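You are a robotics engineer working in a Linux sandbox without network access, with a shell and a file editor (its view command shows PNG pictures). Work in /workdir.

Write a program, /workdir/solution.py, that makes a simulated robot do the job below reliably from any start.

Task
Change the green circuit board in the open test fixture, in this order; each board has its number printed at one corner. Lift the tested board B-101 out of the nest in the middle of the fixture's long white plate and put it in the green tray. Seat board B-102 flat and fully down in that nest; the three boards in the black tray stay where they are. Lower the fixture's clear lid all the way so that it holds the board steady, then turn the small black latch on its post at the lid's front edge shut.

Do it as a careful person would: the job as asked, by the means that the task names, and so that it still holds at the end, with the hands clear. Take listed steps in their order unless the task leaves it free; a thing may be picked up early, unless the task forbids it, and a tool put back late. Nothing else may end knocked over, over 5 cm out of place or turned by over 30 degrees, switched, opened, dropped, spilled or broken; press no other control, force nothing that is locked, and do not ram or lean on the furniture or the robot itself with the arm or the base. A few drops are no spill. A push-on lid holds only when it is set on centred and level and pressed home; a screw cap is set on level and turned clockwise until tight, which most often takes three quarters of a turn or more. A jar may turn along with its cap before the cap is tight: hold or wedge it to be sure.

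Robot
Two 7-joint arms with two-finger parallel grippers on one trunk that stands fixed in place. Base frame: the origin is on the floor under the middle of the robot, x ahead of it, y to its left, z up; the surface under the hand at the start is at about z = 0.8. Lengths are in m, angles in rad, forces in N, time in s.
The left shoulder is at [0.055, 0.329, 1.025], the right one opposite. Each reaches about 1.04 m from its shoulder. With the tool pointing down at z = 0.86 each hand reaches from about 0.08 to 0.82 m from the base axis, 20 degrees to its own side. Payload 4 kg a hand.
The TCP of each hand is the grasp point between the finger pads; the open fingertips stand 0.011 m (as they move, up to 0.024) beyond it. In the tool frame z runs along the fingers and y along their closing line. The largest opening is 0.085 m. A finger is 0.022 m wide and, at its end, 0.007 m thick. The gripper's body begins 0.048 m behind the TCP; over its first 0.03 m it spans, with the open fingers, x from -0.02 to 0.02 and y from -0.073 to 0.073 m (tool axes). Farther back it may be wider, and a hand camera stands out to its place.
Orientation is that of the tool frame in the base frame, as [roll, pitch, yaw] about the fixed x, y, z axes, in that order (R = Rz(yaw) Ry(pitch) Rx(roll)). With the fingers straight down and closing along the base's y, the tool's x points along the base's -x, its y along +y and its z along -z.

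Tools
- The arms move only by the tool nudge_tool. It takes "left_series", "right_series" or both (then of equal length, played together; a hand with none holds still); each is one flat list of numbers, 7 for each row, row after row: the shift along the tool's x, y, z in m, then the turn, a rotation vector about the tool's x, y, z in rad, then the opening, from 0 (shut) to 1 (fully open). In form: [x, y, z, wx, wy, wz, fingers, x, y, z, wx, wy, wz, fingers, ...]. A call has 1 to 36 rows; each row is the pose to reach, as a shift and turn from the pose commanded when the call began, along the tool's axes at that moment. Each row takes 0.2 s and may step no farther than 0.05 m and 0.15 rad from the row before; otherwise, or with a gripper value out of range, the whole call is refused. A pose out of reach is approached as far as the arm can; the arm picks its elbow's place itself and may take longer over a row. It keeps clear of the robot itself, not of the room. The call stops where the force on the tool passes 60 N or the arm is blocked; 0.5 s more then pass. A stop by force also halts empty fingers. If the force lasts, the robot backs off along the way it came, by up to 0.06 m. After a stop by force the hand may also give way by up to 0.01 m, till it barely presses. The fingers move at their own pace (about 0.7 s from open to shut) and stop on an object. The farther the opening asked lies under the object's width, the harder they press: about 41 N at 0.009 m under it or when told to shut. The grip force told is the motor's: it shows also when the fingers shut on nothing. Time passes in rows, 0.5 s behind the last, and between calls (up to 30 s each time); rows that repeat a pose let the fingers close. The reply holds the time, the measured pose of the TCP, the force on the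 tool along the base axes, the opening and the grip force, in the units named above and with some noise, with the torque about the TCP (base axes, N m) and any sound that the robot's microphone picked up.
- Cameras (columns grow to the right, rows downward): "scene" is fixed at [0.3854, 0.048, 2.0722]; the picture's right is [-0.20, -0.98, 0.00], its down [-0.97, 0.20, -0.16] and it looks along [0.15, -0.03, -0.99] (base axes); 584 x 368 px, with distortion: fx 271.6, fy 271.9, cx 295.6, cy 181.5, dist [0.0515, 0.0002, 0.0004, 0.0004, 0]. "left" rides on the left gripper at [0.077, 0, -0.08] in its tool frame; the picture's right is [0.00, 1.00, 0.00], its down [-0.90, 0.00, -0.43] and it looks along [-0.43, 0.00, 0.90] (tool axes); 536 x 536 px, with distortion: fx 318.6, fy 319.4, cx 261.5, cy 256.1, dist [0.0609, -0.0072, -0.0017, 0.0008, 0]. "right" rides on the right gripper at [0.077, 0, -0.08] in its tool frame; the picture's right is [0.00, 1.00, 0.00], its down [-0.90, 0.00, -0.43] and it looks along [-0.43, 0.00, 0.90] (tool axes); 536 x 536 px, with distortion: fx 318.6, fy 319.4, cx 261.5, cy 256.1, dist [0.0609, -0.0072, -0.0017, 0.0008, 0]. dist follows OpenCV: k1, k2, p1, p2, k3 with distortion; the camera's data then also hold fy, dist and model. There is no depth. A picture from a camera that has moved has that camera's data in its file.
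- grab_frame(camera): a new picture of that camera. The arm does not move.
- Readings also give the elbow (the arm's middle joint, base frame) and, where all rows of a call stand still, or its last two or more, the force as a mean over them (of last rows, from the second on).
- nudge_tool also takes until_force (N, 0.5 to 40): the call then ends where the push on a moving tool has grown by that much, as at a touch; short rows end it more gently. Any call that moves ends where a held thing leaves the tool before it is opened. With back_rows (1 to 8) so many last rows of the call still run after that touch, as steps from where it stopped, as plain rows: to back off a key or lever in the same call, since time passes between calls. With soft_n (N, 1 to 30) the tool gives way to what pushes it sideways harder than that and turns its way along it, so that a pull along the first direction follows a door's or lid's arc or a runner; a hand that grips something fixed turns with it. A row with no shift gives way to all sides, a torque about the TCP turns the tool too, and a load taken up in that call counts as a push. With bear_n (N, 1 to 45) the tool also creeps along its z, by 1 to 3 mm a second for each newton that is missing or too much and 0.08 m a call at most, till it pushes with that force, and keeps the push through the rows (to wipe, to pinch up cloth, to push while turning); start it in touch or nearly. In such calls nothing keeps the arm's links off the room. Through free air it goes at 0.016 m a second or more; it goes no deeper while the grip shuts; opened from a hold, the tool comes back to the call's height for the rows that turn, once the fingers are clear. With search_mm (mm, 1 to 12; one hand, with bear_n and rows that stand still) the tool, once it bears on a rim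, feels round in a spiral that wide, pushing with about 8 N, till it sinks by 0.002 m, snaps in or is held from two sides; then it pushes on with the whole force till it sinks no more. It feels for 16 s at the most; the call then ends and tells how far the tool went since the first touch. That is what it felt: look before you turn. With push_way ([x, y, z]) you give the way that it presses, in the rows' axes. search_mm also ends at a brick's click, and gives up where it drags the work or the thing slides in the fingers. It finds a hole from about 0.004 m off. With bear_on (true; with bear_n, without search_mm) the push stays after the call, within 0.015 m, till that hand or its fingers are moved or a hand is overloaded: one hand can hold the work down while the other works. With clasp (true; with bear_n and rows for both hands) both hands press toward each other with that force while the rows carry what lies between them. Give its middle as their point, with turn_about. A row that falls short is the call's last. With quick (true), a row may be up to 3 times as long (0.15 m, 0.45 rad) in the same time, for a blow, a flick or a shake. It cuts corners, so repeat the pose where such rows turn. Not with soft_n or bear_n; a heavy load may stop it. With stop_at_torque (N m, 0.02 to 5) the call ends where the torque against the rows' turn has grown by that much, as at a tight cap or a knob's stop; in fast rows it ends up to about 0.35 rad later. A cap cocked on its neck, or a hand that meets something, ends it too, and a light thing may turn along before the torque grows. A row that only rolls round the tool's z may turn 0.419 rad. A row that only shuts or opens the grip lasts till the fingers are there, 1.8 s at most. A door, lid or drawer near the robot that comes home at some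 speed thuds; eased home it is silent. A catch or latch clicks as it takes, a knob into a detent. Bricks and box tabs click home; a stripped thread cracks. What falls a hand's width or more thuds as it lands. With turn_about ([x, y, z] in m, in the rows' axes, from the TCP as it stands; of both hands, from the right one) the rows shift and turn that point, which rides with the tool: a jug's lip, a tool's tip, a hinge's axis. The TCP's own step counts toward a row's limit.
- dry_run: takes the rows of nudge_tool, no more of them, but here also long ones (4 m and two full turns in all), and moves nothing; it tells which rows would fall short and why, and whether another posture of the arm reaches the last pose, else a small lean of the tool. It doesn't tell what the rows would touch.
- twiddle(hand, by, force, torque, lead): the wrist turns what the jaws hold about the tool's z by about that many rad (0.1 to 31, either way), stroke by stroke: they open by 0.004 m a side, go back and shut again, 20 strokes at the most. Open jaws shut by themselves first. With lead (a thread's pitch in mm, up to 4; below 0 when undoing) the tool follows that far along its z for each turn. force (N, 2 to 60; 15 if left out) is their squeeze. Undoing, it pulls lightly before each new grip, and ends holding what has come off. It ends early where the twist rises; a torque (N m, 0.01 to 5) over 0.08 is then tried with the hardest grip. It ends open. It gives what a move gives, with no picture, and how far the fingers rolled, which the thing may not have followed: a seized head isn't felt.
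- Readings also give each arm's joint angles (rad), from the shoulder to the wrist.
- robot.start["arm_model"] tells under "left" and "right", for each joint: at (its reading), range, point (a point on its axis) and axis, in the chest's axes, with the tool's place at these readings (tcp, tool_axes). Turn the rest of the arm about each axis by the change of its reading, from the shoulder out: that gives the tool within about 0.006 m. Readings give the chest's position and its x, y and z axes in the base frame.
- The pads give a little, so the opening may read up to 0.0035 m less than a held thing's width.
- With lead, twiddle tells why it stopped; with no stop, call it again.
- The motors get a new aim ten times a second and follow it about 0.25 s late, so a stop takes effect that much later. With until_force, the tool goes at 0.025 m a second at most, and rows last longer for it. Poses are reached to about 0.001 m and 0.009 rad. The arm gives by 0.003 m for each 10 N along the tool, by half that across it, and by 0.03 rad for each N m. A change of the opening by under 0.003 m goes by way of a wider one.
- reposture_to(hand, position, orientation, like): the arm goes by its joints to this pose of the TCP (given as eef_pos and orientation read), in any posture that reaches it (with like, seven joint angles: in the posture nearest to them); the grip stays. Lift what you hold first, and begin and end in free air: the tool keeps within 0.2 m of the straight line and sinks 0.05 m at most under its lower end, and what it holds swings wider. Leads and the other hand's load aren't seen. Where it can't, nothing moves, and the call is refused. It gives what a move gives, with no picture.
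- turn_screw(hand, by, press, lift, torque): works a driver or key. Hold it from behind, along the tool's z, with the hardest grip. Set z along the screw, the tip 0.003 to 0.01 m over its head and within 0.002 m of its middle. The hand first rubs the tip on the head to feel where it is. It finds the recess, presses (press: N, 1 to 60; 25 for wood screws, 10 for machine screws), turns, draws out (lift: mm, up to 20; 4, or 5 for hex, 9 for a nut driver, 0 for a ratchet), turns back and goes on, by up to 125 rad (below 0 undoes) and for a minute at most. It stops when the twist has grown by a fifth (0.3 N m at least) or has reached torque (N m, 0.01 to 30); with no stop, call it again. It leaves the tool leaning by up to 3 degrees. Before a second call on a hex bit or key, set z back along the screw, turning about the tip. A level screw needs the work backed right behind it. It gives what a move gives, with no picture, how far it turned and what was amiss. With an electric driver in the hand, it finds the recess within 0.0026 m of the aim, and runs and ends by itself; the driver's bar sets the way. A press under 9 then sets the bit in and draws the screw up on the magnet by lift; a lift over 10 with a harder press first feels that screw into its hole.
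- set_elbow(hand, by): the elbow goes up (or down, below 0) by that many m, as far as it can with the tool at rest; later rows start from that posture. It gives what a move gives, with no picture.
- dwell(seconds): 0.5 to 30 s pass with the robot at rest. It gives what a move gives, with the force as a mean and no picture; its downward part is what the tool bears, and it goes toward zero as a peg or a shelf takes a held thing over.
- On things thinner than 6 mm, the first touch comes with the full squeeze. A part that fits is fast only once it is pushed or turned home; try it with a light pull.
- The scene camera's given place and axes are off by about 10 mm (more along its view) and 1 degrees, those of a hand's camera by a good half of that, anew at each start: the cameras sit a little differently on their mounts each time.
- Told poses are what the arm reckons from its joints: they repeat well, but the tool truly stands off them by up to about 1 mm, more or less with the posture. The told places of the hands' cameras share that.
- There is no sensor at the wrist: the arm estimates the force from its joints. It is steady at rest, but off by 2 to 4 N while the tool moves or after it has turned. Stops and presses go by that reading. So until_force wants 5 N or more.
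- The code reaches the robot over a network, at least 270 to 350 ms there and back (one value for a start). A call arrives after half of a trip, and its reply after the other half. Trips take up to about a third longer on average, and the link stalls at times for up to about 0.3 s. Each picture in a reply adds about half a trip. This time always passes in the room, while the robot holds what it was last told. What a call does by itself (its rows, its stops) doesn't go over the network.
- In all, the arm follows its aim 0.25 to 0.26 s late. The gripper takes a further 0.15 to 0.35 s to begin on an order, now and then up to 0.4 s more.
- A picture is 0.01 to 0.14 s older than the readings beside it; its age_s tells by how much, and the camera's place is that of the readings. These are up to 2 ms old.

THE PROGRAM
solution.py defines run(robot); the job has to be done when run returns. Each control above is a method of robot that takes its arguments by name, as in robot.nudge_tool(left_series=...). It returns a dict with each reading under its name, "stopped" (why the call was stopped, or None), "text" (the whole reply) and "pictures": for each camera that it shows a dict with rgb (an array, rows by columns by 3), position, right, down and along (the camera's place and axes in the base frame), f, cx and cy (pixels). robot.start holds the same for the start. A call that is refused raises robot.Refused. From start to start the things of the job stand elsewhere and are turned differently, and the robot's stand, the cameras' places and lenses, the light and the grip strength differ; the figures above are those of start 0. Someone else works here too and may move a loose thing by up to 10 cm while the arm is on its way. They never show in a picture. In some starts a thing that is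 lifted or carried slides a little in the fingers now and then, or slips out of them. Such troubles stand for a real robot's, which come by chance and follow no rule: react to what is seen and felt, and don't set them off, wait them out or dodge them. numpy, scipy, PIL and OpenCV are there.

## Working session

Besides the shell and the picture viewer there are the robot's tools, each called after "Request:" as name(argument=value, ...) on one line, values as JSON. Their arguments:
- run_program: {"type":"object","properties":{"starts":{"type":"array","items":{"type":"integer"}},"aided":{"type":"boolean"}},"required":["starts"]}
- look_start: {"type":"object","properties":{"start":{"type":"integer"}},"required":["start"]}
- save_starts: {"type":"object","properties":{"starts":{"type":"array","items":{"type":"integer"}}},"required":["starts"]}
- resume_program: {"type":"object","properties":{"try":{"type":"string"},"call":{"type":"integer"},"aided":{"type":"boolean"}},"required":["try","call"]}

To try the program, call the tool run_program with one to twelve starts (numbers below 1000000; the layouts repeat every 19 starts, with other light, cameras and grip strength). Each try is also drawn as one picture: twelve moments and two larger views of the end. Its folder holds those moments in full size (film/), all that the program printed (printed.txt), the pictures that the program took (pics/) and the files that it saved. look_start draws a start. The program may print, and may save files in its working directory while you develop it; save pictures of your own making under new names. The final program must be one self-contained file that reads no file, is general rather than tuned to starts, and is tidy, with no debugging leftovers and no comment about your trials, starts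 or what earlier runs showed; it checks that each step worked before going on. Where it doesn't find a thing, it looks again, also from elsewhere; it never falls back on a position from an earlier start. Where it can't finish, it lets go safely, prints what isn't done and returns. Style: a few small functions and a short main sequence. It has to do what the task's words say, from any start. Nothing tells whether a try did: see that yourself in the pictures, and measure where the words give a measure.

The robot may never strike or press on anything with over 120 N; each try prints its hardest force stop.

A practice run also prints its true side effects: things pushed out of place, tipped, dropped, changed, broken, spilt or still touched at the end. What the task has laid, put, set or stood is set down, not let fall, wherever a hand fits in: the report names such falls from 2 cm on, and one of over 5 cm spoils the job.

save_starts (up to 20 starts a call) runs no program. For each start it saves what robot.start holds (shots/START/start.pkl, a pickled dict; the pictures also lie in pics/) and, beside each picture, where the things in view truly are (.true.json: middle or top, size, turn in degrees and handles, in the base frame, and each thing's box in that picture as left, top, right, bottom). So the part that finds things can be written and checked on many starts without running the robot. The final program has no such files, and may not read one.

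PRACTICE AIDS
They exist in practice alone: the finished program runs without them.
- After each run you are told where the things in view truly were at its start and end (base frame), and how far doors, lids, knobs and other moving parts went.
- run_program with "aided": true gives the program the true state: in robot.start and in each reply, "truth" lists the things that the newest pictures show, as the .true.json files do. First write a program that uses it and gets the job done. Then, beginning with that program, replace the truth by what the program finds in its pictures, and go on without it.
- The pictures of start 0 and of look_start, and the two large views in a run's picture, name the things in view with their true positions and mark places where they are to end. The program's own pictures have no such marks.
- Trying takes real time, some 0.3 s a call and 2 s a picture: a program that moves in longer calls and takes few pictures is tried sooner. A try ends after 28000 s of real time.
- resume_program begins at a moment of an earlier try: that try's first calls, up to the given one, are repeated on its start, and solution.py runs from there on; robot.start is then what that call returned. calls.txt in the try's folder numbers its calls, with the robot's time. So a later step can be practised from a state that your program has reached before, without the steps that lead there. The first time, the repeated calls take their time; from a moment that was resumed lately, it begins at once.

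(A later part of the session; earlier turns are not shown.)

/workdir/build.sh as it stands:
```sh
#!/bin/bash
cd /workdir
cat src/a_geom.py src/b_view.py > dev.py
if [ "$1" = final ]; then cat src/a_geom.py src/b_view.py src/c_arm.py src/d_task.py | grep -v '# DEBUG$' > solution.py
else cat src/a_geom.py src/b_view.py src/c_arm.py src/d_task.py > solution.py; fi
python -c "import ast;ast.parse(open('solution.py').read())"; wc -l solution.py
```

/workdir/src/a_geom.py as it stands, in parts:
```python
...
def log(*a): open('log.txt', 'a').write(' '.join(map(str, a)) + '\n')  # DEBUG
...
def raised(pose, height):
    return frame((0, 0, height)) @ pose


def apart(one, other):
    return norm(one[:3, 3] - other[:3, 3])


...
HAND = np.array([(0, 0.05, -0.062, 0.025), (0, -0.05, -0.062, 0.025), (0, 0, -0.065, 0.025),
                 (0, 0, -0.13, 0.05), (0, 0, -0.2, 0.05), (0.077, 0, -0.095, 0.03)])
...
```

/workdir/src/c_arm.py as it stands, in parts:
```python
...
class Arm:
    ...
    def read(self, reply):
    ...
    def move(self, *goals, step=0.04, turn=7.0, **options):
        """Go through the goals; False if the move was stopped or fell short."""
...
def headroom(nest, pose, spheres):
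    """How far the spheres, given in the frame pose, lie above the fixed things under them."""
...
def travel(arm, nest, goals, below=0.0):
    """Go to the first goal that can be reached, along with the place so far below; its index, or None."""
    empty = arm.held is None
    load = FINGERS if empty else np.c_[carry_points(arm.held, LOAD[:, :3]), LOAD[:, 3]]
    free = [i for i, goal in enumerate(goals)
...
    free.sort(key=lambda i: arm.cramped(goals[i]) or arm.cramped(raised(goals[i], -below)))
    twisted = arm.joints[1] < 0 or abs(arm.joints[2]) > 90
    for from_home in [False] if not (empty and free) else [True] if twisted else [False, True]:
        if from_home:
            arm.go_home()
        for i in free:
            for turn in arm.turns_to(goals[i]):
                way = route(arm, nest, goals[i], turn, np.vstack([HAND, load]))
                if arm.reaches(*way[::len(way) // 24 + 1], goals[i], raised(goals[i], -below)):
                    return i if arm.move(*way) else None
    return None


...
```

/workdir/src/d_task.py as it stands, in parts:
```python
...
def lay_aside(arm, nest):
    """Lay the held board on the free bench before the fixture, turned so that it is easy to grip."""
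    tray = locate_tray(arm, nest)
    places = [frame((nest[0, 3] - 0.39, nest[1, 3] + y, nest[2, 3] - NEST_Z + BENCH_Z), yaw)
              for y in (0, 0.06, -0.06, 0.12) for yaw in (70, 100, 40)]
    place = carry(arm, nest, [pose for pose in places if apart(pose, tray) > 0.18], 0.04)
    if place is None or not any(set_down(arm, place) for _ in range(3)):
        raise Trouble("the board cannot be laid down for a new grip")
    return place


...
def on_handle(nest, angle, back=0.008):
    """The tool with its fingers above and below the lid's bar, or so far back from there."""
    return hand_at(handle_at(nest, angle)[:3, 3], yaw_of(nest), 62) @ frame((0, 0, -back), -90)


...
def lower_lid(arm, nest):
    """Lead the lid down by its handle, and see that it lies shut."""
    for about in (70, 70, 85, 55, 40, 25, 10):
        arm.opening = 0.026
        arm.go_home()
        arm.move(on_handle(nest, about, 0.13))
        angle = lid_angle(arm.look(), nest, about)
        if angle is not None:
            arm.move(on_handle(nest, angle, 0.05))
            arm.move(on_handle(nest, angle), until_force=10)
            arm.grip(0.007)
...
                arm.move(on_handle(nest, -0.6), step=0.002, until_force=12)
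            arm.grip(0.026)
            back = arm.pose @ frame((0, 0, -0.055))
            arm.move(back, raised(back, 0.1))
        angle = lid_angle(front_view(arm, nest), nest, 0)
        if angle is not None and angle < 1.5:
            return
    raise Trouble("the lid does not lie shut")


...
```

Request:
run_program(starts=[0,3,9], aided=true)

```text
start 0: the program ran to its end; ended at 217 s after 111 calls; force stops 0; side effects: board was dropped, not set down; picture: runs/014_start0/film.png
truly, at the start (base frame, m): circuit board middle [0.742, 0.127, 0.909], turned 90.0 degrees; green tray top [0.256, -0.127, 0.803], turned 76.0 degrees; circuit board middle [0.322, 0.111, 0.809], turned 130.0 degrees; board nest top [0.742, 0.127, 0.9], turned 90.0 degrees; acrylic fixture lid middle [0.889, 0.119, 1.099], turned to 72.0 degrees (shut 0.0, open 72.0); lid latch middle [0.627, -0.016, 0.936], turned to 90.0 degrees (shut 0.0, open 90.0); module cover middle [0.548, 0.299, 0.979], turned 90.0 degrees; electronics module middle [0.54, 0.299, 0.971], turned 90.0 degrees; circuit board middle [0.474, -0.435, 0.813], turned 87.0 degrees; module cover middle [0.52, 0.435, 0.818], turned 93.0 degrees; grey case cover middle [0.5, -0.235, 0.806], turned 94.0 degrees; programming plug middle [0.45, 0.545, 0.847], turned 90.0 degrees; electronics module middle [0.512, 0.435, 0.81], turned 93.0 degrees; circuit board middle [0.567, -0.435, 0.813], turned 93.0 degrees; board tray middle [0.52, -0.495, 0.811], turned 90.0 degrees; programming lead middle [0.572, 0.473, 0.813]
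truly, at the end (base frame, m): circuit board middle [0.587, 0.113, 0.812], turned 100.0 degrees; green tray top [0.256, -0.127, 0.803], turned 76.0 degrees; circuit board middle [0.322, 0.111, 0.809], turned 130.0 degrees; board nest top [0.742, 0.127, 0.9], turned 90.0 degrees; acrylic fixture lid middle [0.889, 0.119, 1.099], turned to 72.0 degrees (shut 0.0, open 72.0); lid latch middle [0.627, -0.016, 0.936], turned to 90.0 degrees (shut 0.0, open 90.0); electronics module middle [0.494, 0.086, 0.81], turned 87.0 degrees; module cover middle [0.502, 0.085, 0.818], turned 87.0 degrees; pass tray middle [0.256, -0.127, 0.811], turned 76.0 degrees; grey module case middle [0.497, -0.12, 0.807], turned 90.0 degrees; electronics module middle [0.54, 0.299, 0.971], turned 90.0 degrees; module cover middle [0.548, 0.299, 0.979], turned 90.0 degrees; tray-side clamp lever middle [0.76, -0.165, 0.955], turned to -0.0 degrees (shut 0.0, open 58.0); circuit board middle [0.567, -0.435, 0.813], turned 93.0 degrees; circuit board middle [0.474, -0.435, 0.813], turned 87.0 degrees; grey case cover middle [0.5, -0.235, 0.806], turned 94.0 degrees
truly, parts that move: acrylic fixture lid turns from 0 (shut) to 72 (open) degrees: 72 at the start, 72 to 72 on the way, 72 at the end; lid latch turns from 0 (shut) to 90 (open) degrees: 90 at the start, 90 to 90 on the way, 90 at the end; tray-side clamp lever turns from 0 (shut) to 58 (open) degrees: -0 at the start, -0 to -0 on the way, -0 at the end; tray-side clamp arm turns from 0 (shut) to 90 (open) degrees: 0 at the start, 0 to 0 on the way, 0 at the end; sprung pressure fingers slides from 0 (shut) to 3 (open) mm: -0 at the start, -0 to -0 on the way, -0 at the end; console-side clamp lever turns from 0 (shut) to 58 (open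) degrees: -0 at the start, -0 to -0 on the way, -0 at the end; console-side clamp arm turns from 0 (shut) to 90 (open) degrees: 0 at the start, 0 to 0 on the way, 0 at the end; air cylinder barrel turns from 0 (shut) to -40 (open) degrees: -34.5 at the start, -34.5 to -34.5 on the way, -34.5 at the end
   found after 8 s [0.7419 0.1268 0.9011] 0 0
drop down [-0.1543 -0.0304  0.0021] [([0.587, 0.113, 0.812], 100.0, 167), ([0.322, 0.111, 0.809], 130.0, 0)]
board B-101 was not found

start 3: the program ran to its end; ended at 233 s after 157 calls; force stops 0; side effects: none; picture: runs/014_start3/film.png
truly, at the start (base frame, m): circuit board middle [0.742, 0.177, 0.909], turned 90.0 degrees; green tray top [0.309, -0.003, 0.803], turned -55.0 degrees; circuit board middle [0.271, 0.18, 0.809], turned -150.0 degrees; board nest top [0.742, 0.177, 0.9], turned 90.0 degrees; acrylic fixture lid middle [0.889, 0.169, 1.099], turned to 72.0 degrees (shut 0.0, open 72.0); lid latch middle [0.627, 0.034, 0.936], turned to 90.0 degrees (shut 0.0, open 90.0); module cover middle [0.548, 0.349, 0.979], turned 90.0 degrees; electronics module middle [0.54, 0.349, 0.971], turned 90.0 degrees; circuit board middle [0.474, -0.385, 0.813], turned 87.0 degrees; board tray middle [0.52, -0.445, 0.811], turned 90.0 degrees; module cover middle [0.52, 0.485, 0.818], turned 93.0 degrees; circuit board middle [0.567, -0.385, 0.813], turned 93.0 degrees; grey case cover middle [0.5, -0.185, 0.806], turned 94.0 degrees; electronics module middle [0.512, 0.485, 0.81], turned 93.0 degrees; module cover middle [0.505, 0.135, 0.818], turned 86.0 degrees; programming plug middle [0.45, 0.595, 0.847], turned 90.0 degrees
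truly, at the end (base frame, m): circuit board middle [0.587, 0.13, 0.822], turned 86.0 degrees; green tray top [0.309, -0.003, 0.803], turned -55.0 degrees; circuit board middle [0.271, 0.18, 0.809], turned -150.0 degrees; board nest top [0.742, 0.177, 0.9], turned 90.0 degrees; acrylic fixture lid middle [0.889, 0.169, 1.099], turned to 72.0 degrees (shut 0.0, open 72.0); lid latch middle [0.627, 0.034, 0.936], turned to 90.0 degrees (shut 0.0, open 90.0); module cover middle [0.505, 0.135, 0.818], turned 86.0 degrees; white nest plate middle [0.742, 0.163, 0.9], turned 90.0 degrees; grey module case middle [0.497, -0.07, 0.807], turned 90.0 degrees; electronics module middle [0.54, 0.349, 0.971], turned 90.0 degrees; module cover middle [0.548, 0.349, 0.979], turned 90.0 degrees; pass tray middle [0.309, -0.003, 0.811], turned -55.0 degrees; tray-side clamp arm middle [0.76, -0.094, 0.915], turned to 0.0 degrees (shut 0.0, open 90.0); tray-side clamp lever middle [0.76, -0.115, 0.955], turned to -0.0 degrees (shut 0.0, open 58.0); grey case cover middle [0.5, -0.185, 0.806], turned 94.0 degrees; circuit board middle [0.567, -0.385, 0.813], turned 93.0 degrees
truly, parts that move: acrylic fixture lid turns from 0 (shut) to 72 (open) degrees: 72 at the start, 72 to 72 on the way, 72 at the end; lid latch turns from 0 (shut) to 90 (open) degrees: 90 at the start, 90 to 90 on the way, 90 at the end; tray-side clamp lever turns from 0 (shut) to 58 (open) degrees: -0 at the start, -0 to -0 on the way, -0 at the end; sprung pressure fingers slides from 0 (shut) to 3 (open) mm: -0 at the start, -0 to -0 on the way, -0 at the end; tray-side clamp arm turns from 0 (shut) to 90 (open) degrees: 0 at the start, 0 to 0 on the way, 0 at the end; console-side clamp arm turns from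 0 (shut) to 90 (open) degrees: 0 at the start, 0 to 0 on the way, 0 at the end; console-side clamp lever turns from 0 (shut) to 58 (open) degrees: -0 at the start, -0 to -0 on the way, -0 at the end
   found after 7 s [0.7424 0.1777 0.9015] 0 0
drop up [-0.2296 -0.0347 -0.0513] [([0.484, 0.14, 0.833], 88.0, 0), ([0.271, 0.18, 0.809], -150.0, 0)]
   found after 7 s [0.4845 0.1404 0.8259] -2 0
drop down [-0.1026 -0.0199  0.032 ] [([0.656, 0.162, 0.91], 97.0, 11), ([0.271, 0.18, 0.809], -150.0, 0)]
   found after 8 s [0.6579 0.1623 0.9019] 8 10
drop up [-0.0513 -0.0099  0.0429] [([0.663, 0.165, 0.91], 86.0, 10), ([0.271, 0.18, 0.809], -150.0, 0)]
   found after 8 s [0.6648 0.1648 0.9025] -3 10
drop up [-0.2047 -0.0347 -0.0513] [([0.516, 0.138, 0.833], 89.0, 0), ([0.271, 0.18, 0.809], -150.0, 0)]
   found after 8 s [0.5167 0.1379 0.8257] -1 0
drop up [-0.077  -0.0149  0.0429] [([0.642, 0.154, 0.9], 90.0, 0), ([0.271, 0.18, 0.809], -150.0, 0)]
   found after 8 s [0.6426 0.1547 0.8926] 0 0
drop up [-0.1537 -0.0297  0.002 ] [([0.587, 0.13, 0.822], 86.0, 22), ([0.271, 0.18, 0.809], -150.0, 0)]
   found after 11 s [0.5846 0.13   0.8151] -4 22
a board lies where it cannot be gripped

start 9: the program ran to its end; ended at 345 s after 144 calls; force stops 0; side effects: board was dropped, not set down; picture: runs/014_start9/film.png
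truly, at the start (base frame, m): circuit board middle [0.742, 0.177, 0.909], turned 90.0 degrees; green tray top [0.29, -0.318, 0.803], turned -118.0 degrees; circuit board middle [0.26, 0.152, 0.809], turned -138.0 degrees; board nest top [0.742, 0.177, 0.9], turned 90.0 degrees; acrylic fixture lid middle [0.889, 0.169, 1.099], turned to 72.0 degrees (shut 0.0, open 72.0); lid latch middle [0.627, 0.034, 0.936], turned to 90.0 degrees (shut 0.0, open 90.0); module cover middle [0.548, 0.349, 0.979], turned 90.0 degrees; electronics module middle [0.54, 0.349, 0.971], turned 90.0 degrees; pass tray middle [0.29, -0.318, 0.811], turned -118.0 degrees; circuit board middle [0.474, -0.385, 0.813], turned 87.0 degrees; board tray middle [0.52, -0.445, 0.811], turned 90.0 degrees; module cover middle [0.52, 0.485, 0.818], turned 93.0 degrees; circuit board middle [0.567, -0.385, 0.813], turned 93.0 degrees; grey case cover middle [0.5, -0.185, 0.806], turned 94.0 degrees; electronics module middle [0.512, 0.485, 0.81], turned 93.0 degrees; module cover middle [0.505, 0.135, 0.818], turned 86.0 degrees
truly, at the end (base frame, m): circuit board middle [0.596, 0.14, 0.809], turned 91.0 degrees; green tray top [0.29, -0.318, 0.803], turned -118.0 degrees; circuit board middle [0.26, 0.152, 0.809], turned -138.0 degrees; board nest top [0.742, 0.177, 0.9], turned 90.0 degrees; acrylic fixture lid middle [0.889, 0.169, 1.099], turned to 72.0 degrees (shut 0.0, open 72.0); lid latch middle [0.627, 0.034, 0.936], turned to 90.0 degrees (shut 0.0, open 90.0); electronics module middle [0.49, 0.136, 0.81], turned 86.0 degrees; module cover middle [0.499, 0.135, 0.818], turned 86.0 degrees; grey module case middle [0.497, -0.07, 0.807], turned 90.0 degrees; electronics module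 middle [0.54, 0.349, 0.971], turned 90.0 degrees; circuit board middle [0.567, -0.385, 0.813], turned 93.0 degrees; module cover middle [0.548, 0.349, 0.979], turned 90.0 degrees; circuit board middle [0.474, -0.385, 0.813], turned 87.0 degrees; board tray middle [0.52, -0.445, 0.811], turned 90.0 degrees; circuit board middle [0.566, -0.504, 0.813], turned 89.0 degrees; tray-side clamp lever middle [0.76, -0.115, 0.955], turned to -0.0 degrees (shut 0.0, open 58.0)
truly, parts that move: acrylic fixture lid turns from 0 (shut) to 72 (open) degrees: 72 at the start, 72 to 72 on the way, 72 at the end; lid latch turns from 0 (shut) to 90 (open) degrees: 90 at the start, 90 to 90 on the way, 90 at the end; tray-side clamp lever turns from 0 (shut) to 58 (open) degrees: -0 at the start, -0 to -0 on the way, -0 at the end; sprung pressure fingers slides from 0 (shut) to 3 (open) mm: -0 at the start, -0 to -0 on the way, -0 at the end; tray-side clamp arm turns from 0 (shut) to 90 (open) degrees: 0 at the start, 0 to 0 on the way, 0 at the end; console-side clamp arm turns from 0 (shut) to 90 (open) degrees: 0 at the start, 0 to 0 on the way, 0 at the end; console-side clamp lever turns from 0 (shut) to 58 (open) degrees: -0 at the start, -0 to -0 on the way, -0 at the end
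   found after 8 s [0.7427 0.1767 0.9014] 0 0
drop down [-0.1022 -0.02    0.0319] [([0.66, 0.16, 0.91], 90.0, 10), ([0.26, 0.152, 0.809], -138.0, 0)]
   found after 9 s [0.6613 0.1589 0.9028] 0 10
drop down [-0.1937 -0.0351 -0.0303] [([0.596, 0.14, 0.809], 91.0, 180), ([0.26, 0.152, 0.809], -138.0, 0)]
board B-101 was not found
```

```bash
cd /workdir && python - <<'E'
p='src/c_arm.py'; s=open(p).read()
old="            if headroom(nest, raised(goal, -below), HAND) > 0 and headroom(nest, goal, load) > -0.02]"
assert old in s
s=s.replace(old,"            if min(headroom(nest, raised(goal, -below), HAND), headroom(nest, goal, load - (0, 0, 0, 0.015))) > 0]")
open(p,'w').write(s)
p='src/d_task.py'; s=open(p).read()
old="apart(pose, tray) > 0.18], 0.03)"
assert old in s
s=s.replace(old,"apart(pose, tray) > 0.18], 0.04)")
old='''            if 0.008 < arm.gap < 0.013:
                arm.move(*[on_handle(nest, a) for a in np.linspace(angle, 4, 24)[1:]])
                arm.move('''
assert old in s
s=s.replace(old,'''            arc = [on_handle(nest, a) for a in np.linspace(angle, 4, 24)[1:]]
            if 0.008 < arm.gap < 0.013 and arm.move(*arc):
                arm.move(''')
open(p,'w').write(s)
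E
./build.sh
cat > sum.py <<'E'
import sys,re,glob
for d in sorted(glob.glob(f'/workdir/runs/{sys.argv[1]}_start*'),key=lambda d:int(d.split('start')[-1])):
    T=open(d+'/log.txt').read(); L=T.split('\n')
    mv=[l for l in L if re.match(r'[lr] \d',l)]
    q=[[float(x) for x in re.findall(r'\[([^\]]*)\]',l)[3].split()] for l in mv[2:] if l[0]=='l']
    press=re.findall(r'hardest press[^:]*: (\d+)',T)
    slides=sum(max(abs(float(x)) for x in m.split())>3 for m in re.findall(r'held moved \[([^\]]*)\]',T))
    print(d.split('start')[-1],'t',mv[-1].split()[1],'q1',max(x[0] for x in q),'q2',min(x[1] for x in q),'homes',T.count('left home'),'dry',T.count('   dry'),'grips',T.count('before grip'),'slides',slides,'slips',[l[11:] for l in L if 'SLIPPED' in l],'unseen',T.count('NOT seen'),'press',press[-1:],re.findall(r'heard: (\w+)',T),'REFUSED'*T.count('refused'),open(d+'/printed.txt').read().strip()[:70])
E
```

```text
853 solution.py
```

Request:
run_program(starts=[2,4,5,7,10,11,12,13,14])

```text
start 2: the program ran to its end; ended at 300 s after 166 calls; force stops 0; side effects: none; picture: runs/015_start2/film.png
truly, at the start (base frame, m): circuit board middle [0.792, 0.127, 0.909], turned 90.0 degrees; green tray top [0.322, -0.326, 0.803], turned 97.0 degrees; circuit board middle [0.376, 0.106, 0.809], turned -8.0 degrees; board nest top [0.792, 0.127, 0.9], turned 90.0 degrees; acrylic fixture lid middle [0.939, 0.119, 1.099], turned to 72.0 degrees (shut 0.0, open 72.0); lid latch middle [0.677, -0.016, 0.936], turned to 90.0 degrees (shut 0.0, open 90.0); module cover middle [0.598, 0.299, 0.979], turned 90.0 degrees; electronics module middle [0.59, 0.299, 0.971], turned 90.0 degrees; pass tray middle [0.322, -0.326, 0.811], turned 97.0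 degrees; circuit board middle [0.524, -0.435, 0.813], turned 87.0 degrees; programming plug middle [0.5, 0.545, 0.847], turned 90.0 degrees; module cover middle [0.57, 0.435, 0.818], turned 93.0 degrees; grey case cover middle [0.55, -0.235, 0.806], turned 94.0 degrees; electronics module middle [0.562, 0.435, 0.81], turned 93.0 degrees; board tray middle [0.57, -0.495, 0.811], turned 90.0 degrees; circuit board middle [0.617, -0.435, 0.813], turned 93.0 degrees
truly, at the end (base frame, m): circuit board middle [0.322, -0.333, 0.813], turned 96.0 degrees; green tray top [0.322, -0.326, 0.803], turned 97.0 degrees; circuit board middle [0.793, 0.126, 0.909], turned 90.0 degrees; board nest top [0.792, 0.127, 0.9], turned 90.0 degrees; acrylic fixture lid middle [0.801, 0.119, 0.931], turned to -0.0 degrees (shut 0.0, open 72.0); lid latch middle [0.677, -0.015, 0.936], turned to -0.0 degrees (shut 0.0, open 90.0); module cover middle [0.598, 0.299, 0.979], turned 90.0 degrees; electronics module middle [0.59, 0.299, 0.971], turned 90.0 degrees; console-side clamp lever middle [0.78, 0.393, 0.955], turned to -0.0 degrees (shut 0.0, open 58.0); console-side clamp arm middle [0.78, 0.373, 0.915], turned to 0.0 degrees (shut 0.0, open 90.0); module cover middle [0.57, 0.435, 0.818], turned 93.0 degrees; circuit board middle [0.524, -0.435, 0.813], turned 87.0 degrees; circuit board middle [0.617, -0.435, 0.813], turned 93.0 degrees; electronics module middle [0.562, 0.435, 0.81], turned 93.0 degrees; programming lead middle [0.622, 0.473, 0.813]; grey case cover middle [0.55, -0.235, 0.806], turned 94.0 degrees
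truly, parts that move: acrylic fixture lid turns from 0 (shut) to 72 (open) degrees: 72 at the start, -0 to 72 on the way, -0 at the end; lid latch turns from 0 (shut) to 90 (open) degrees: 90 at the start, -0 to 90 on the way, -0 at the end; tray-side clamp lever turns from 0 (shut) to 58 (open) degrees: -0 at the start, -0 to -0 on the way, -0 at the end; sprung pressure fingers slides from 0 (shut) to 3 (open) mm: -0 at the start, -0 to 1.4 on the way, 1.4 at the end; console-side clamp arm turns from 0 (shut) to 90 (open) degrees: 0 at the start, 0 to 0 on the way, 0 at the end; console-side clamp lever turns from 0 (shut) to 58 (open) degrees: -0 at the start, -0 to -0 on the way, -0 at the end; tray-side clamp arm turns from 0 (shut) to 90 (open) degrees: 0 at the start, 0 to 0 on the way, 0 at the end; air cylinder barrel turns from 0 (shut) to -40 (open) degrees: -34.5 at the start, -34.5 to 0 on the way, 0 at the end
Done.

start 4: the program ran to its end; ended at 251 s after 132 calls; force stops 0; side effects: none; picture: runs/015_start4/film.png
truly, at the start (base frame, m): circuit board middle [0.742, 0.127, 0.909], turned 90.0 degrees; green tray top [0.268, -0.13, 0.803], turned -61.0 degrees; circuit board middle [0.233, 0.083, 0.809], turned 95.0 degrees; board nest top [0.742, 0.127, 0.9], turned 90.0 degrees; acrylic fixture lid middle [0.889, 0.119, 1.099], turned to 72.0 degrees (shut 0.0, open 72.0); lid latch middle [0.627, -0.016, 0.936], turned to 90.0 degrees (shut 0.0, open 90.0); module cover middle [0.548, 0.299, 0.979], turned 90.0 degrees; electronics module middle [0.54, 0.299, 0.971], turned 90.0 degrees; circuit board middle [0.474, -0.435, 0.813], turned 87.0 degrees; module cover middle [0.52, 0.435, 0.818], turned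 93.0 degrees; grey case cover middle [0.5, -0.235, 0.806], turned 94.0 degrees; programming plug middle [0.45, 0.545, 0.847], turned 90.0 degrees; electronics module middle [0.512, 0.435, 0.81], turned 93.0 degrees; circuit board middle [0.567, -0.435, 0.813], turned 93.0 degrees; board tray middle [0.52, -0.495, 0.811], turned 90.0 degrees; pass tray middle [0.268, -0.13, 0.811], turned -61.0 degrees
truly, at the end (base frame, m): circuit board middle [0.274, -0.129, 0.813], turned 30.0 degrees; green tray top [0.268, -0.13, 0.803], turned -61.0 degrees; circuit board middle [0.742, 0.127, 0.909], turned 90.0 degrees; board nest top [0.742, 0.127, 0.9], turned 90.0 degrees; acrylic fixture lid middle [0.751, 0.119, 0.931], turned to -0.0 degrees (shut 0.0, open 72.0); lid latch middle [0.627, -0.015, 0.936], turned to -0.0 degrees (shut 0.0, open 90.0); module cover middle [0.548, 0.299, 0.979], turned 90.0 degrees; electronics module middle [0.54, 0.299, 0.971], turned 90.0 degrees; console-side clamp lever middle [0.73, 0.393, 0.955], turned to -0.0 degrees (shut 0.0, open 58.0); console-side clamp arm middle [0.73, 0.373, 0.915], turned to 0.0 degrees (shut 0.0, open 90.0); tray-side clamp lever middle [0.76, -0.165, 0.955], turned to -0.0 degrees (shut 0.0, open 58.0); module cover middle [0.52, 0.435, 0.818], turned 93.0 degrees; circuit board middle [0.567, -0.435, 0.813], turned 93.0 degrees; electronics module middle [0.512, 0.435, 0.81], turned 93.0 degrees; circuit board middle [0.474, -0.435, 0.813], turned 87.0 degrees; programming lead middle [0.572, 0.473, 0.813]
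truly, parts that move: acrylic fixture lid turns from 0 (shut) to 72 (open) degrees: 72 at the start, 0 to 72 on the way, -0 at the end; lid latch turns from 0 (shut) to 90 (open) degrees: 90 at the start, -0 to 90 on the way, -0 at the end; tray-side clamp lever turns from 0 (shut) to 58 (open) degrees: -0 at the start, -0 to -0 on the way, -0 at the end; tray-side clamp arm turns from 0 (shut) to 90 (open) degrees: 0 at the start, 0 to 0 on the way, 0 at the end; sprung pressure fingers slides from 0 (shut) to 3 (open) mm: -0 at the start, -0 to 1.4 on the way, 1.4 at the end; console-side clamp lever turns from 0 (shut) to 58 (open) degrees: -0 at the start, -0 to -0 on the way, -0 at the end; console-side clamp arm turns from 0 (shut) to 90 (open) degrees: 0 at the start, 0 to 0 on the way, 0 at the end
Done.

start 5: the program ran to its end; ended at 272 s after 162 calls; force stops 0; side effects: none; picture: runs/015_start5/film.png
truly, at the start (base frame, m): circuit board middle [0.742, 0.227, 0.909], turned 90.0 degrees; green tray top [0.223, -0.248, 0.803], turned 4.0 degrees; circuit board middle [0.325, 0.238, 0.809], turned -27.0 degrees; board nest top [0.742, 0.227, 0.9], turned 90.0 degrees; acrylic fixture lid middle [0.889, 0.219, 1.099], turned to 72.0 degrees (shut 0.0, open 72.0); lid latch middle [0.627, 0.084, 0.936], turned to 90.0 degrees (shut 0.0, open 90.0); module cover middle [0.548, 0.399, 0.979], turned 90.0 degrees; electronics module middle [0.54, 0.399, 0.971], turned 90.0 degrees; circuit board middle [0.474, -0.335, 0.813], turned 87.0 degrees; board tray middle [0.52, -0.395, 0.811], turned 90.0 degrees; module cover middle [0.505, 0.185, 0.818], turned 86.0 degrees; pass tray middle [0.223, -0.248, 0.811], turned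 4.0 degrees; circuit board middle [0.567, -0.335, 0.813], turned 93.0 degrees; electronics module middle [0.497, 0.186, 0.81], turned 86.0 degrees; circuit board middle [0.566, -0.454, 0.813], turned 89.0 degrees; module cover middle [0.52, 0.535, 0.818], turned 93.0 degrees
truly, at the end (base frame, m): circuit board middle [0.22, -0.247, 0.813], turned 96.0 degrees; green tray top [0.223, -0.248, 0.803], turned 4.0 degrees; circuit board middle [0.743, 0.227, 0.909], turned 90.0 degrees; board nest top [0.742, 0.227, 0.9], turned 90.0 degrees; acrylic fixture lid middle [0.751, 0.219, 0.931], turned to -0.0 degrees (shut 0.0, open 72.0); lid latch middle [0.627, 0.085, 0.936], turned to -0.0 degrees (shut 0.0, open 90.0); module cover middle [0.548, 0.399, 0.979], turned 90.0 degrees; electronics module middle [0.54, 0.399, 0.971], turned 90.0 degrees; console-side clamp lever middle [0.73, 0.493, 0.955], turned to -0.0 degrees (shut 0.0, open 58.0); console-side clamp arm middle [0.73, 0.473, 0.915], turned to 0.0 degrees (shut 0.0, open 90.0); module cover middle [0.52, 0.535, 0.818], turned 93.0 degrees; circuit board middle [0.567, -0.335, 0.813], turned 93.0 degrees; board tray middle [0.52, -0.395, 0.811], turned 90.0 degrees; circuit board middle [0.566, -0.454, 0.813], turned 89.0 degrees; electronics module middle [0.512, 0.535, 0.81], turned 93.0 degrees; circuit board middle [0.474, -0.335, 0.813], turned 87.0 degrees
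truly, parts that move: acrylic fixture lid turns from 0 (shut) to 72 (open) degrees: 72 at the start, -0 to 72 on the way, -0 at the end; lid latch turns from 0 (shut) to 90 (open) degrees: 90 at the start, -0 to 90 on the way, -0 at the end; tray-side clamp lever turns from 0 (shut) to 58 (open) degrees: -0 at the start, -0 to -0 on the way, -0 at the end; sprung pressure fingers slides from 0 (shut) to 3 (open) mm: -0 at the start, -0 to 1.4 on the way, 1.4 at the end; tray-side clamp arm turns from 0 (shut) to 90 (open) degrees: 0 at the start, 0 to 0 on the way, 0 at the end; console-side clamp arm turns from 0 (shut) to 90 (open) degrees: 0 at the start, 0 to 0 on the way, 0 at the end; console-side clamp lever turns from 0 (shut) to 58 (open) degrees: -0 at the start, -0 to -0 on the way, -0 at the end; air cylinder barrel turns from 0 (shut) to -40 (open) degrees: -34.5 at the start, -34.5 to 0 on the way, 0 at the end
Done.

start 7: the program ran to its end; ended at 219 s after 128 calls; force stops 0; side effects: none; picture: runs/015_start7/film.png
truly, at the start (base frame, m): circuit board middle [0.742, 0.127, 0.909], turned 90.0 degrees; green tray top [0.289, -0.247, 0.803], turned -85.0 degrees; circuit board middle [0.246, 0.099, 0.809], turned 85.0 degrees; board nest top [0.742, 0.127, 0.9], turned 90.0 degrees; acrylic fixture lid middle [0.889, 0.119, 1.099], turned to 72.0 degrees (shut 0.0, open 72.0); lid latch middle [0.627, -0.016, 0.936], turned to 90.0 degrees (shut 0.0, open 90.0); module cover middle [0.548, 0.299, 0.979], turned 90.0 degrees; electronics module middle [0.54, 0.299, 0.971], turned 90.0 degrees; pass tray middle [0.289, -0.247, 0.811], turned -85.0 degrees; circuit board middle [0.474, -0.435, 0.813], turned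 87.0 degrees; module cover middle [0.52, 0.435, 0.818], turned 93.0 degrees; grey case cover middle [0.5, -0.235, 0.806], turned 94.0 degrees; programming plug middle [0.45, 0.545, 0.847], turned 90.0 degrees; electronics module middle [0.512, 0.435, 0.81], turned 93.0 degrees; circuit board middle [0.567, -0.435, 0.813], turned 93.0 degrees; board tray middle [0.52, -0.495, 0.811], turned 90.0 degrees
truly, at the end (base frame, m): circuit board middle [0.287, -0.242, 0.813], turned 93.0 degrees; green tray top [0.289, -0.247, 0.803], turned -85.0 degrees; circuit board middle [0.743, 0.126, 0.909], turned 90.0 degrees; board nest top [0.742, 0.127, 0.9], turned 90.0 degrees; acrylic fixture lid middle [0.751, 0.119, 0.931], turned to -0.0 degrees (shut 0.0, open 72.0); lid latch middle [0.627, -0.015, 0.936], turned to -0.0 degrees (shut 0.0, open 90.0); module cover middle [0.548, 0.299, 0.979], turned 90.0 degrees; electronics module middle [0.54, 0.299, 0.971], turned 90.0 degrees; console-side clamp lever middle [0.73, 0.393, 0.955], turned to -0.0 degrees (shut 0.0, open 58.0); console-side clamp arm middle [0.73, 0.373, 0.915], turned to 0.0 degrees (shut 0.0, open 90.0); tray-side clamp lever middle [0.76, -0.165, 0.955], turned to -0.0 degrees (shut 0.0, open 58.0); module cover middle [0.52, 0.435, 0.818], turned 93.0 degrees; circuit board middle [0.567, -0.435, 0.813], turned 93.0 degrees; electronics module middle [0.512, 0.435, 0.81], turned 93.0 degrees; circuit board middle [0.474, -0.435, 0.813], turned 87.0 degrees; programming lead middle [0.572, 0.473, 0.813]
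truly, parts that move: acrylic fixture lid turns from 0 (shut) to 72 (open) degrees: 72 at the start, 0 to 72 on the way, -0 at the end; lid latch turns from 0 (shut) to 90 (open) degrees: 90 at the start, -0 to 90 on the way, -0 at the end; tray-side clamp lever turns from 0 (shut) to 58 (open) degrees: -0 at the start, -0 to -0 on the way, -0 at the end; tray-side clamp arm turns from 0 (shut) to 90 (open) degrees: 0 at the start, 0 to 0 on the way, 0 at the end; sprung pressure fingers slides from 0 (shut) to 3 (open) mm: -0 at the start, -0 to 1.4 on the way, 1.4 at the end; console-side clamp lever turns from 0 (shut) to 58 (open) degrees: -0 at the start, -0 to -0 on the way, -0 at the end; console-side clamp arm turns from 0 (shut) to 90 (open) degrees: 0 at the start, 0 to 0 on the way, 0 at the end
Done.

start 10: the program ran to its end; ended at 248 s after 138 calls; force stops 0; side effects: none; picture: runs/015_start10/film.png
truly, at the start (base frame, m): circuit board middle [0.742, 0.077, 0.909], turned 90.0 degrees; green tray top [0.3, -0.3, 0.803], turned 28.0 degrees; circuit board middle [0.33, 0.087, 0.809], turned 107.0 degrees; board nest top [0.742, 0.077, 0.9], turned 90.0 degrees; acrylic fixture lid middle [0.889, 0.069, 1.099], turned to 72.0 degrees (shut 0.0, open 72.0); lid latch middle [0.627, -0.066, 0.936], turned to 90.0 degrees (shut 0.0, open 90.0); module cover middle [0.548, 0.249, 0.979], turned 90.0 degrees; electronics module middle [0.54, 0.249, 0.971], turned 90.0 degrees; grey case cover middle [0.5, -0.285, 0.806], turned 94.0 degrees; programming plug middle [0.45, 0.495, 0.847], turned 90.0 degrees; tray-side clamp lever middle [0.76, -0.215, 0.955], turned to -0.0 degrees (shut 0.0, open 58.0); module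 cover middle [0.52, 0.385, 0.818], turned 93.0 degrees; circuit board middle [0.474, -0.485, 0.813], turned 87.0 degrees; electronics module middle [0.512, 0.385, 0.81], turned 93.0 degrees; circuit board middle [0.567, -0.485, 0.813], turned 93.0 degrees; grey module case middle [0.497, -0.17, 0.807], turned 90.0 degrees
truly, at the end (base frame, m): circuit board middle [0.3, -0.301, 0.813], turned 30.0 degrees; green tray top [0.3, -0.3, 0.803], turned 28.0 degrees; circuit board middle [0.743, 0.077, 0.909], turned 90.0 degrees; board nest top [0.742, 0.077, 0.9], turned 90.0 degrees; acrylic fixture lid middle [0.751, 0.069, 0.931], turned to -0.0 degrees (shut 0.0, open 72.0); lid latch middle [0.627, -0.065, 0.936], turned to -0.0 degrees (shut 0.0, open 90.0); module cover middle [0.548, 0.249, 0.979], turned 90.0 degrees; electronics module middle [0.54, 0.249, 0.971], turned 90.0 degrees; console-side clamp lever middle [0.73, 0.343, 0.955], turned to -0.0 degrees (shut 0.0, open 58.0); console-side clamp arm middle [0.73, 0.323, 0.915], turned to 0.0 degrees (shut 0.0, open 90.0); tray-side clamp lever middle [0.76, -0.215, 0.955], turned to -0.0 degrees (shut 0.0, open 58.0); module cover middle [0.52, 0.385, 0.818], turned 93.0 degrees; tray-side clamp arm middle [0.76, -0.194, 0.915], turned to 0.0 degrees (shut 0.0, open 90.0); electronics module middle [0.512, 0.385, 0.81], turned 93.0 degrees; grey case cover middle [0.5, -0.285, 0.806], turned 94.0 degrees; circuit board middle [0.567, -0.485, 0.813], turned 93.0 degrees
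truly, parts that move: acrylic fixture lid turns from 0 (shut) to 72 (open) degrees: 72 at the start, -0 to 72 on the way, -0 at the end; lid latch turns from 0 (shut) to 90 (open) degrees: 90 at the start, -0 to 90 on the way, -0 at the end; tray-side clamp lever turns from 0 (shut) to 58 (open) degrees: -0 at the start, -0 to -0 on the way, -0 at the end; tray-side clamp arm turns from 0 (shut) to 90 (open) degrees: 0 at the start, 0 to 0 on the way, 0 at the end; flash button slides from 0 (shut) to 4 (open) mm: -0 at the start, -0 to -0 on the way, -0 at the end; sprung pressure fingers slides from 0 (shut) to 3 (open) mm: -0 at the start, -0 to 1.4 on the way, 1.4 at the end; console-side clamp lever turns from 0 (shut) to 58 (open) degrees: -0 at the start, -0 to -0 on the way, -0 at the end; console-side clamp arm turns from 0 (shut) to 90 (open) degrees: 0 at the start, 0 to 0 on the way, 0 at the end
Done.

start 11: the program ran to its end; ended at 251 s after 143 calls; force stops 0; side effects: none; picture: runs/015_start11/film.png
truly, at the start (base frame, m): circuit board middle [0.742, 0.127, 0.909], turned 90.0 degrees; green tray top [0.265, -0.139, 0.803], turned -60.0 degrees; circuit board middle [0.255, 0.095, 0.809], turned 104.0 degrees; board nest top [0.742, 0.127, 0.9], turned 90.0 degrees; acrylic fixture lid middle [0.889, 0.119, 1.099], turned to 72.0 degrees (shut 0.0, open 72.0); lid latch middle [0.627, -0.016, 0.936], turned to 90.0 degrees (shut 0.0, open 90.0); module cover middle [0.548, 0.299, 0.979], turned 90.0 degrees; electronics module middle [0.54, 0.299, 0.971], turned 90.0 degrees; circuit board middle [0.474, -0.435, 0.813], turned 87.0 degrees; module cover middle [0.52, 0.435, 0.818], turned 93.0 degrees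; grey case cover middle [0.5, -0.235, 0.806], turned 94.0 degrees; programming plug middle [0.45, 0.545, 0.847], turned 90.0 degrees; electronics module middle [0.512, 0.435, 0.81], turned 93.0 degrees; circuit board middle [0.567, -0.435, 0.813], turned 93.0 degrees; board tray middle [0.52, -0.495, 0.811], turned 90.0 degrees; pass tray middle [0.265, -0.139, 0.811], turned -60.0 degrees
truly, at the end (base frame, m): circuit board middle [0.264, -0.14, 0.813], turned 30.0 degrees; green tray top [0.265, -0.139, 0.803], turned -60.0 degrees; circuit board middle [0.742, 0.127, 0.909], turned 90.0 degrees; board nest top [0.742, 0.127, 0.9], turned 90.0 degrees; acrylic fixture lid middle [0.751, 0.119, 0.931], turned to -0.0 degrees (shut 0.0, open 72.0); lid latch middle [0.627, -0.015, 0.936], turned to -0.0 degrees (shut 0.0, open 90.0); module cover middle [0.548, 0.299, 0.979], turned 90.0 degrees; electronics module middle [0.54, 0.299, 0.971], turned 90.0 degrees; console-side clamp lever middle [0.73, 0.393, 0.955], turned to -0.0 degrees (shut 0.0, open 58.0); console-side clamp arm middle [0.73, 0.373, 0.915], turned to 0.0 degrees (shut 0.0, open 90.0); tray-side clamp lever middle [0.76, -0.165, 0.955], turned to -0.0 degrees (shut 0.0, open 58.0); module cover middle [0.52, 0.435, 0.818], turned 93.0 degrees; circuit board middle [0.567, -0.435, 0.813], turned 93.0 degrees; electronics module middle [0.512, 0.435, 0.81], turned 93.0 degrees; circuit board middle [0.474, -0.435, 0.813], turned 87.0 degrees; programming lead middle [0.572, 0.473, 0.813]
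truly, parts that move: acrylic fixture lid turns from 0 (shut) to 72 (open) degrees: 72 at the start, -0 to 72 on the way, -0 at the end; lid latch turns from 0 (shut) to 90 (open) degrees: 90 at the start, -0 to 90 on the way, -0 at the end; tray-side clamp lever turns from 0 (shut) to 58 (open) degrees: -0 at the start, -0 to -0 on the way, -0 at the end; tray-side clamp arm turns from 0 (shut) to 90 (open) degrees: 0 at the start, 0 to 0 on the way, 0 at the end; sprung pressure fingers slides from 0 (shut) to 3 (open) mm: -0 at the start, -0 to 1.4 on the way, 1.4 at the end; console-side clamp lever turns from 0 (shut) to 58 (open) degrees: -0 at the start, -0 to -0 on the way, -0 at the end; console-side clamp arm turns from 0 (shut) to 90 (open) degrees: 0 at the start, 0 to 0 on the way, 0 at the end; air cylinder barrel turns from 0 (shut) to -40 (open) degrees: -34.5 at the start, -34.5 to 0 on the way, 0 at the end
Done.

start 12: the program ran to its end; ended at 233 s after 132 calls; force stops 0; side effects: none; picture: runs/015_start12/film.png
truly, at the start (base frame, m): circuit board middle [0.742, 0.177, 0.909], turned 90.0 degrees; green tray top [0.224, -0.013, 0.803], turned -91.0 degrees; circuit board middle [0.352, 0.207, 0.809], turned -22.0 degrees; board nest top [0.742, 0.177, 0.9], turned 90.0 degrees; acrylic fixture lid middle [0.889, 0.169, 1.099], turned to 72.0 degrees (shut 0.0, open 72.0); lid latch middle [0.627, 0.034, 0.936], turned to 90.0 degrees (shut 0.0, open 90.0); module cover middle [0.548, 0.349, 0.979], turned 90.0 degrees; electronics module middle [0.54, 0.349, 0.971], turned 90.0 degrees; circuit board middle [0.474, -0.385, 0.813], turned 87.0 degrees; board tray middle [0.52, -0.445, 0.811], turned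 90.0 degrees; module cover middle [0.52, 0.485, 0.818], turned 93.0 degrees; circuit board middle [0.567, -0.385, 0.813], turned 93.0 degrees; grey case cover middle [0.5, -0.185, 0.806], turned 94.0 degrees; electronics module middle [0.512, 0.485, 0.81], turned 93.0 degrees; module cover middle [0.505, 0.135, 0.818], turned 86.0 degrees; programming plug middle [0.45, 0.595, 0.847], turned 90.0 degrees
truly, at the end (base frame, m): circuit board middle [0.224, -0.012, 0.813], turned 90.0 degrees; green tray top [0.224, -0.013, 0.803], turned -91.0 degrees; circuit board middle [0.741, 0.178, 0.909], turned 90.0 degrees; board nest top [0.742, 0.177, 0.9], turned 90.0 degrees; acrylic fixture lid middle [0.751, 0.169, 0.931], turned to -0.0 degrees (shut 0.0, open 72.0); lid latch middle [0.627, 0.035, 0.936], turned to -0.0 degrees (shut 0.0, open 90.0); module cover middle [0.548, 0.349, 0.979], turned 90.0 degrees; electronics module middle [0.54, 0.349, 0.971], turned 90.0 degrees; console-side clamp lever middle [0.73, 0.443, 0.955], turned to -0.0 degrees (shut 0.0, open 58.0); console-side clamp arm middle [0.73, 0.423, 0.915], turned to 0.0 degrees (shut 0.0, open 90.0); module cover middle [0.52, 0.485, 0.818], turned 93.0 degrees; circuit board middle [0.567, -0.385, 0.813], turned 93.0 degrees; circuit board middle [0.474, -0.385, 0.813], turned 87.0 degrees; electronics module middle [0.512, 0.485, 0.81], turned 93.0 degrees; board tray middle [0.52, -0.445, 0.811], turned 90.0 degrees; programming lead middle [0.572, 0.523, 0.813]
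truly, parts that move: acrylic fixture lid turns from 0 (shut) to 72 (open) degrees: 72 at the start, -0 to 72 on the way, -0 at the end; lid latch turns from 0 (shut) to 90 (open) degrees: 90 at the start, -0 to 90 on the way, -0 at the end; tray-side clamp lever turns from 0 (shut) to 58 (open) degrees: -0 at the start, -0 to -0 on the way, -0 at the end; sprung pressure fingers slides from 0 (shut) to 3 (open) mm: -0 at the start, -0 to 1.4 on the way, 1.4 at the end; tray-side clamp arm turns from 0 (shut) to 90 (open) degrees: 0 at the start, 0 to 0 on the way, 0 at the end; console-side clamp arm turns from 0 (shut) to 90 (open) degrees: 0 at the start, 0 to 0 on the way, 0 at the end; console-side clamp lever turns from 0 (shut) to 58 (open) degrees: -0 at the start, -0 to -0 on the way, -0 at the end
Done.

start 13: the program ran to its end; ended at 248 s after 148 calls; force stops 0; side effects: none; picture: runs/015_start13/film.png
truly, at the start (base frame, m): circuit board middle [0.792, 0.177, 0.909], turned 90.0 degrees; green tray top [0.279, -0.291, 0.803], turned -92.0 degrees; circuit board middle [0.289, 0.156, 0.809], turned -108.0 degrees; board nest top [0.792, 0.177, 0.9], turned 90.0 degrees; acrylic fixture lid middle [0.939, 0.169, 1.099], turned to 72.0 degrees (shut 0.0, open 72.0); lid latch middle [0.677, 0.034, 0.936], turned to 90.0 degrees (shut 0.0, open 90.0); module cover middle [0.598, 0.349, 0.979], turned 90.0 degrees; electronics module middle [0.59, 0.349, 0.971], turned 90.0 degrees; pass tray middle [0.279, -0.291, 0.811], turned -92.0 degrees; circuit board middle [0.524, -0.385, 0.813], turned 87.0 degrees; board tray middle [0.57, -0.445, 0.811], turned 90.0 degrees; module cover middle [0.57, 0.485, 0.818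], turned 93.0 degrees; grey case cover middle [0.55, -0.185, 0.806], turned 94.0 degrees; electronics module middle [0.562, 0.485, 0.81], turned 93.0 degrees; circuit board middle [0.617, -0.385, 0.813], turned 93.0 degrees; programming plug middle [0.5, 0.595, 0.847], turned 90.0 degrees
truly, at the end (base frame, m): circuit board middle [0.28, -0.293, 0.813], turned 87.0 degrees; green tray top [0.279, -0.291, 0.803], turned -92.0 degrees; circuit board middle [0.792, 0.177, 0.909], turned 90.0 degrees; board nest top [0.792, 0.177, 0.9], turned 90.0 degrees; acrylic fixture lid middle [0.801, 0.169, 0.931], turned to -0.0 degrees (shut 0.0, open 72.0); lid latch middle [0.677, 0.035, 0.936], turned to -0.0 degrees (shut 0.0, open 90.0); module cover middle [0.598, 0.349, 0.979], turned 90.0 degrees; electronics module middle [0.59, 0.349, 0.971], turned 90.0 degrees; console-side clamp lever middle [0.78, 0.443, 0.955], turned to -0.0 degrees (shut 0.0, open 58.0); console-side clamp arm middle [0.78, 0.423, 0.915], turned to 0.0 degrees (shut 0.0, open 90.0); circuit board middle [0.524, -0.385, 0.813], turned 87.0 degrees; circuit board middle [0.617, -0.385, 0.813], turned 93.0 degrees; board tray middle [0.57, -0.445, 0.811], turned 90.0 degrees; programming lead middle [0.622, 0.523, 0.813]; sprung pressure fingers middle [0.791, 0.167, 0.919], slid to 0.0014 (shut 0.0, open 0.003); circuit board middle [0.616, -0.504, 0.813], turned 89.0 degrees
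truly, parts that move: acrylic fixture lid turns from 0 (shut) to 72 (open) degrees: 72 at the start, -0 to 72 on the way, -0 at the end; lid latch turns from 0 (shut) to 90 (open) degrees: 90 at the start, -0 to 90 on the way, -0 at the end; tray-side clamp lever turns from 0 (shut) to 58 (open) degrees: -0 at the start, -0 to -0 on the way, -0 at the end; sprung pressure fingers slides from 0 (shut) to 3 (open) mm: -0 at the start, -0 to 1.4 on the way, 1.4 at the end; console-side clamp arm turns from 0 (shut) to 90 (open) degrees: 0 at the start, 0 to 0 on the way, 0 at the end; console-side clamp lever turns from 0 (shut) to 58 (open) degrees: -0 at the start, -0 to -0 on the way, -0 at the end; air cylinder barrel turns from 0 (shut) to -40 (open) degrees: -34.5 at the start, -34.5 to 0 on the way, 0 at the end; tray-side clamp arm turns from 0 (shut) to 90 (open) degrees: 0 at the start, 0 to 0 on the way, 0 at the end
Done.

start 14: the program ran to its end; ended at 287 s after 155 calls; force stops 0; side effects: none; picture: runs/015_start14/film.png
truly, at the start (base frame, m): circuit board middle [0.742, 0.127, 0.909], turned 90.0 degrees; green tray top [0.241, -0.198, 0.803], turned 140.0 degrees; circuit board middle [0.234, 0.154, 0.809], turned -95.0 degrees; board nest top [0.742, 0.127, 0.9], turned 90.0 degrees; acrylic fixture lid middle [0.889, 0.119, 1.099], turned to 72.0 degrees (shut 0.0, open 72.0); lid latch middle [0.627, -0.016, 0.936], turned to 90.0 degrees (shut 0.0, open 90.0); module cover middle [0.548, 0.299, 0.979], turned 90.0 degrees; electronics module middle [0.54, 0.299, 0.971], turned 90.0 degrees; circuit board middle [0.474, -0.435, 0.813], turned 87.0 degrees; module cover middle [0.52, 0.435, 0.818], turned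 93.0 degrees; grey case cover middle [0.5, -0.235, 0.806], turned 94.0 degrees; programming plug middle [0.45, 0.545, 0.847], turned 90.0 degrees; electronics module middle [0.512, 0.435, 0.81], turned 93.0 degrees; pass tray middle [0.241, -0.198, 0.811], turned 140.0 degrees; circuit board middle [0.567, -0.435, 0.813], turned 93.0 degrees; board tray middle [0.52, -0.495, 0.811], turned 90.0 degrees
truly, at the end (base frame, m): circuit board middle [0.239, -0.199, 0.813], turned 51.0 degrees; green tray top [0.241, -0.198, 0.803], turned 140.0 degrees; circuit board middle [0.742, 0.127, 0.909], turned 90.0 degrees; board nest top [0.742, 0.127, 0.9], turned 90.0 degrees; acrylic fixture lid middle [0.751, 0.119, 0.931], turned to -0.0 degrees (shut 0.0, open 72.0); lid latch middle [0.627, -0.015, 0.936], turned to -0.0 degrees (shut 0.0, open 90.0); module cover middle [0.548, 0.299, 0.979], turned 90.0 degrees; electronics module middle [0.54, 0.299, 0.971], turned 90.0 degrees; console-side clamp lever middle [0.73, 0.393, 0.955], turned to -0.0 degrees (shut 0.0, open 58.0); console-side clamp arm middle [0.73, 0.373, 0.915], turned to 0.0 degrees (shut 0.0, open 90.0); tray-side clamp lever middle [0.76, -0.165, 0.955], turned to -0.0 degrees (shut 0.0, open 58.0); module cover middle [0.52, 0.435, 0.818], turned 93.0 degrees; circuit board middle [0.567, -0.435, 0.813], turned 93.0 degrees; electronics module middle [0.512, 0.435, 0.81], turned 93.0 degrees; programming lead middle [0.572, 0.473, 0.813]; circuit board middle [0.474, -0.435, 0.813], turned 87.0 degrees
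truly, parts that move: acrylic fixture lid turns from 0 (shut) to 72 (open) degrees: 72 at the start, -0 to 72 on the way, -0 at the end; lid latch turns from 0 (shut) to 90 (open) degrees: 90 at the start, -0 to 90 on the way, -0 at the end; tray-side clamp lever turns from 0 (shut) to 58 (open) degrees: -0 at the start, -0 to -0 on the way, -0 at the end; tray-side clamp arm turns from 0 (shut) to 90 (open) degrees: 0 at the start, 0 to 0 on the way, 0 at the end; sprung pressure fingers slides from 0 (shut) to 3 (open) mm: -0 at the start, -0 to 1.4 on the way, 1.4 at the end; console-side clamp lever turns from 0 (shut) to 58 (open) degrees: -0 at the start, -0 to -0 on the way, -0 at the end; console-side clamp arm turns from 0 (shut) to 90 (open) degrees: 0 at the start, 0 to 0 on the way, 0 at the end; air cylinder barrel turns from 0 (shut) to -40 (open) degrees: -34.5 at the start, -34.5 to 0 on the way, 0 at the end
Done.
```

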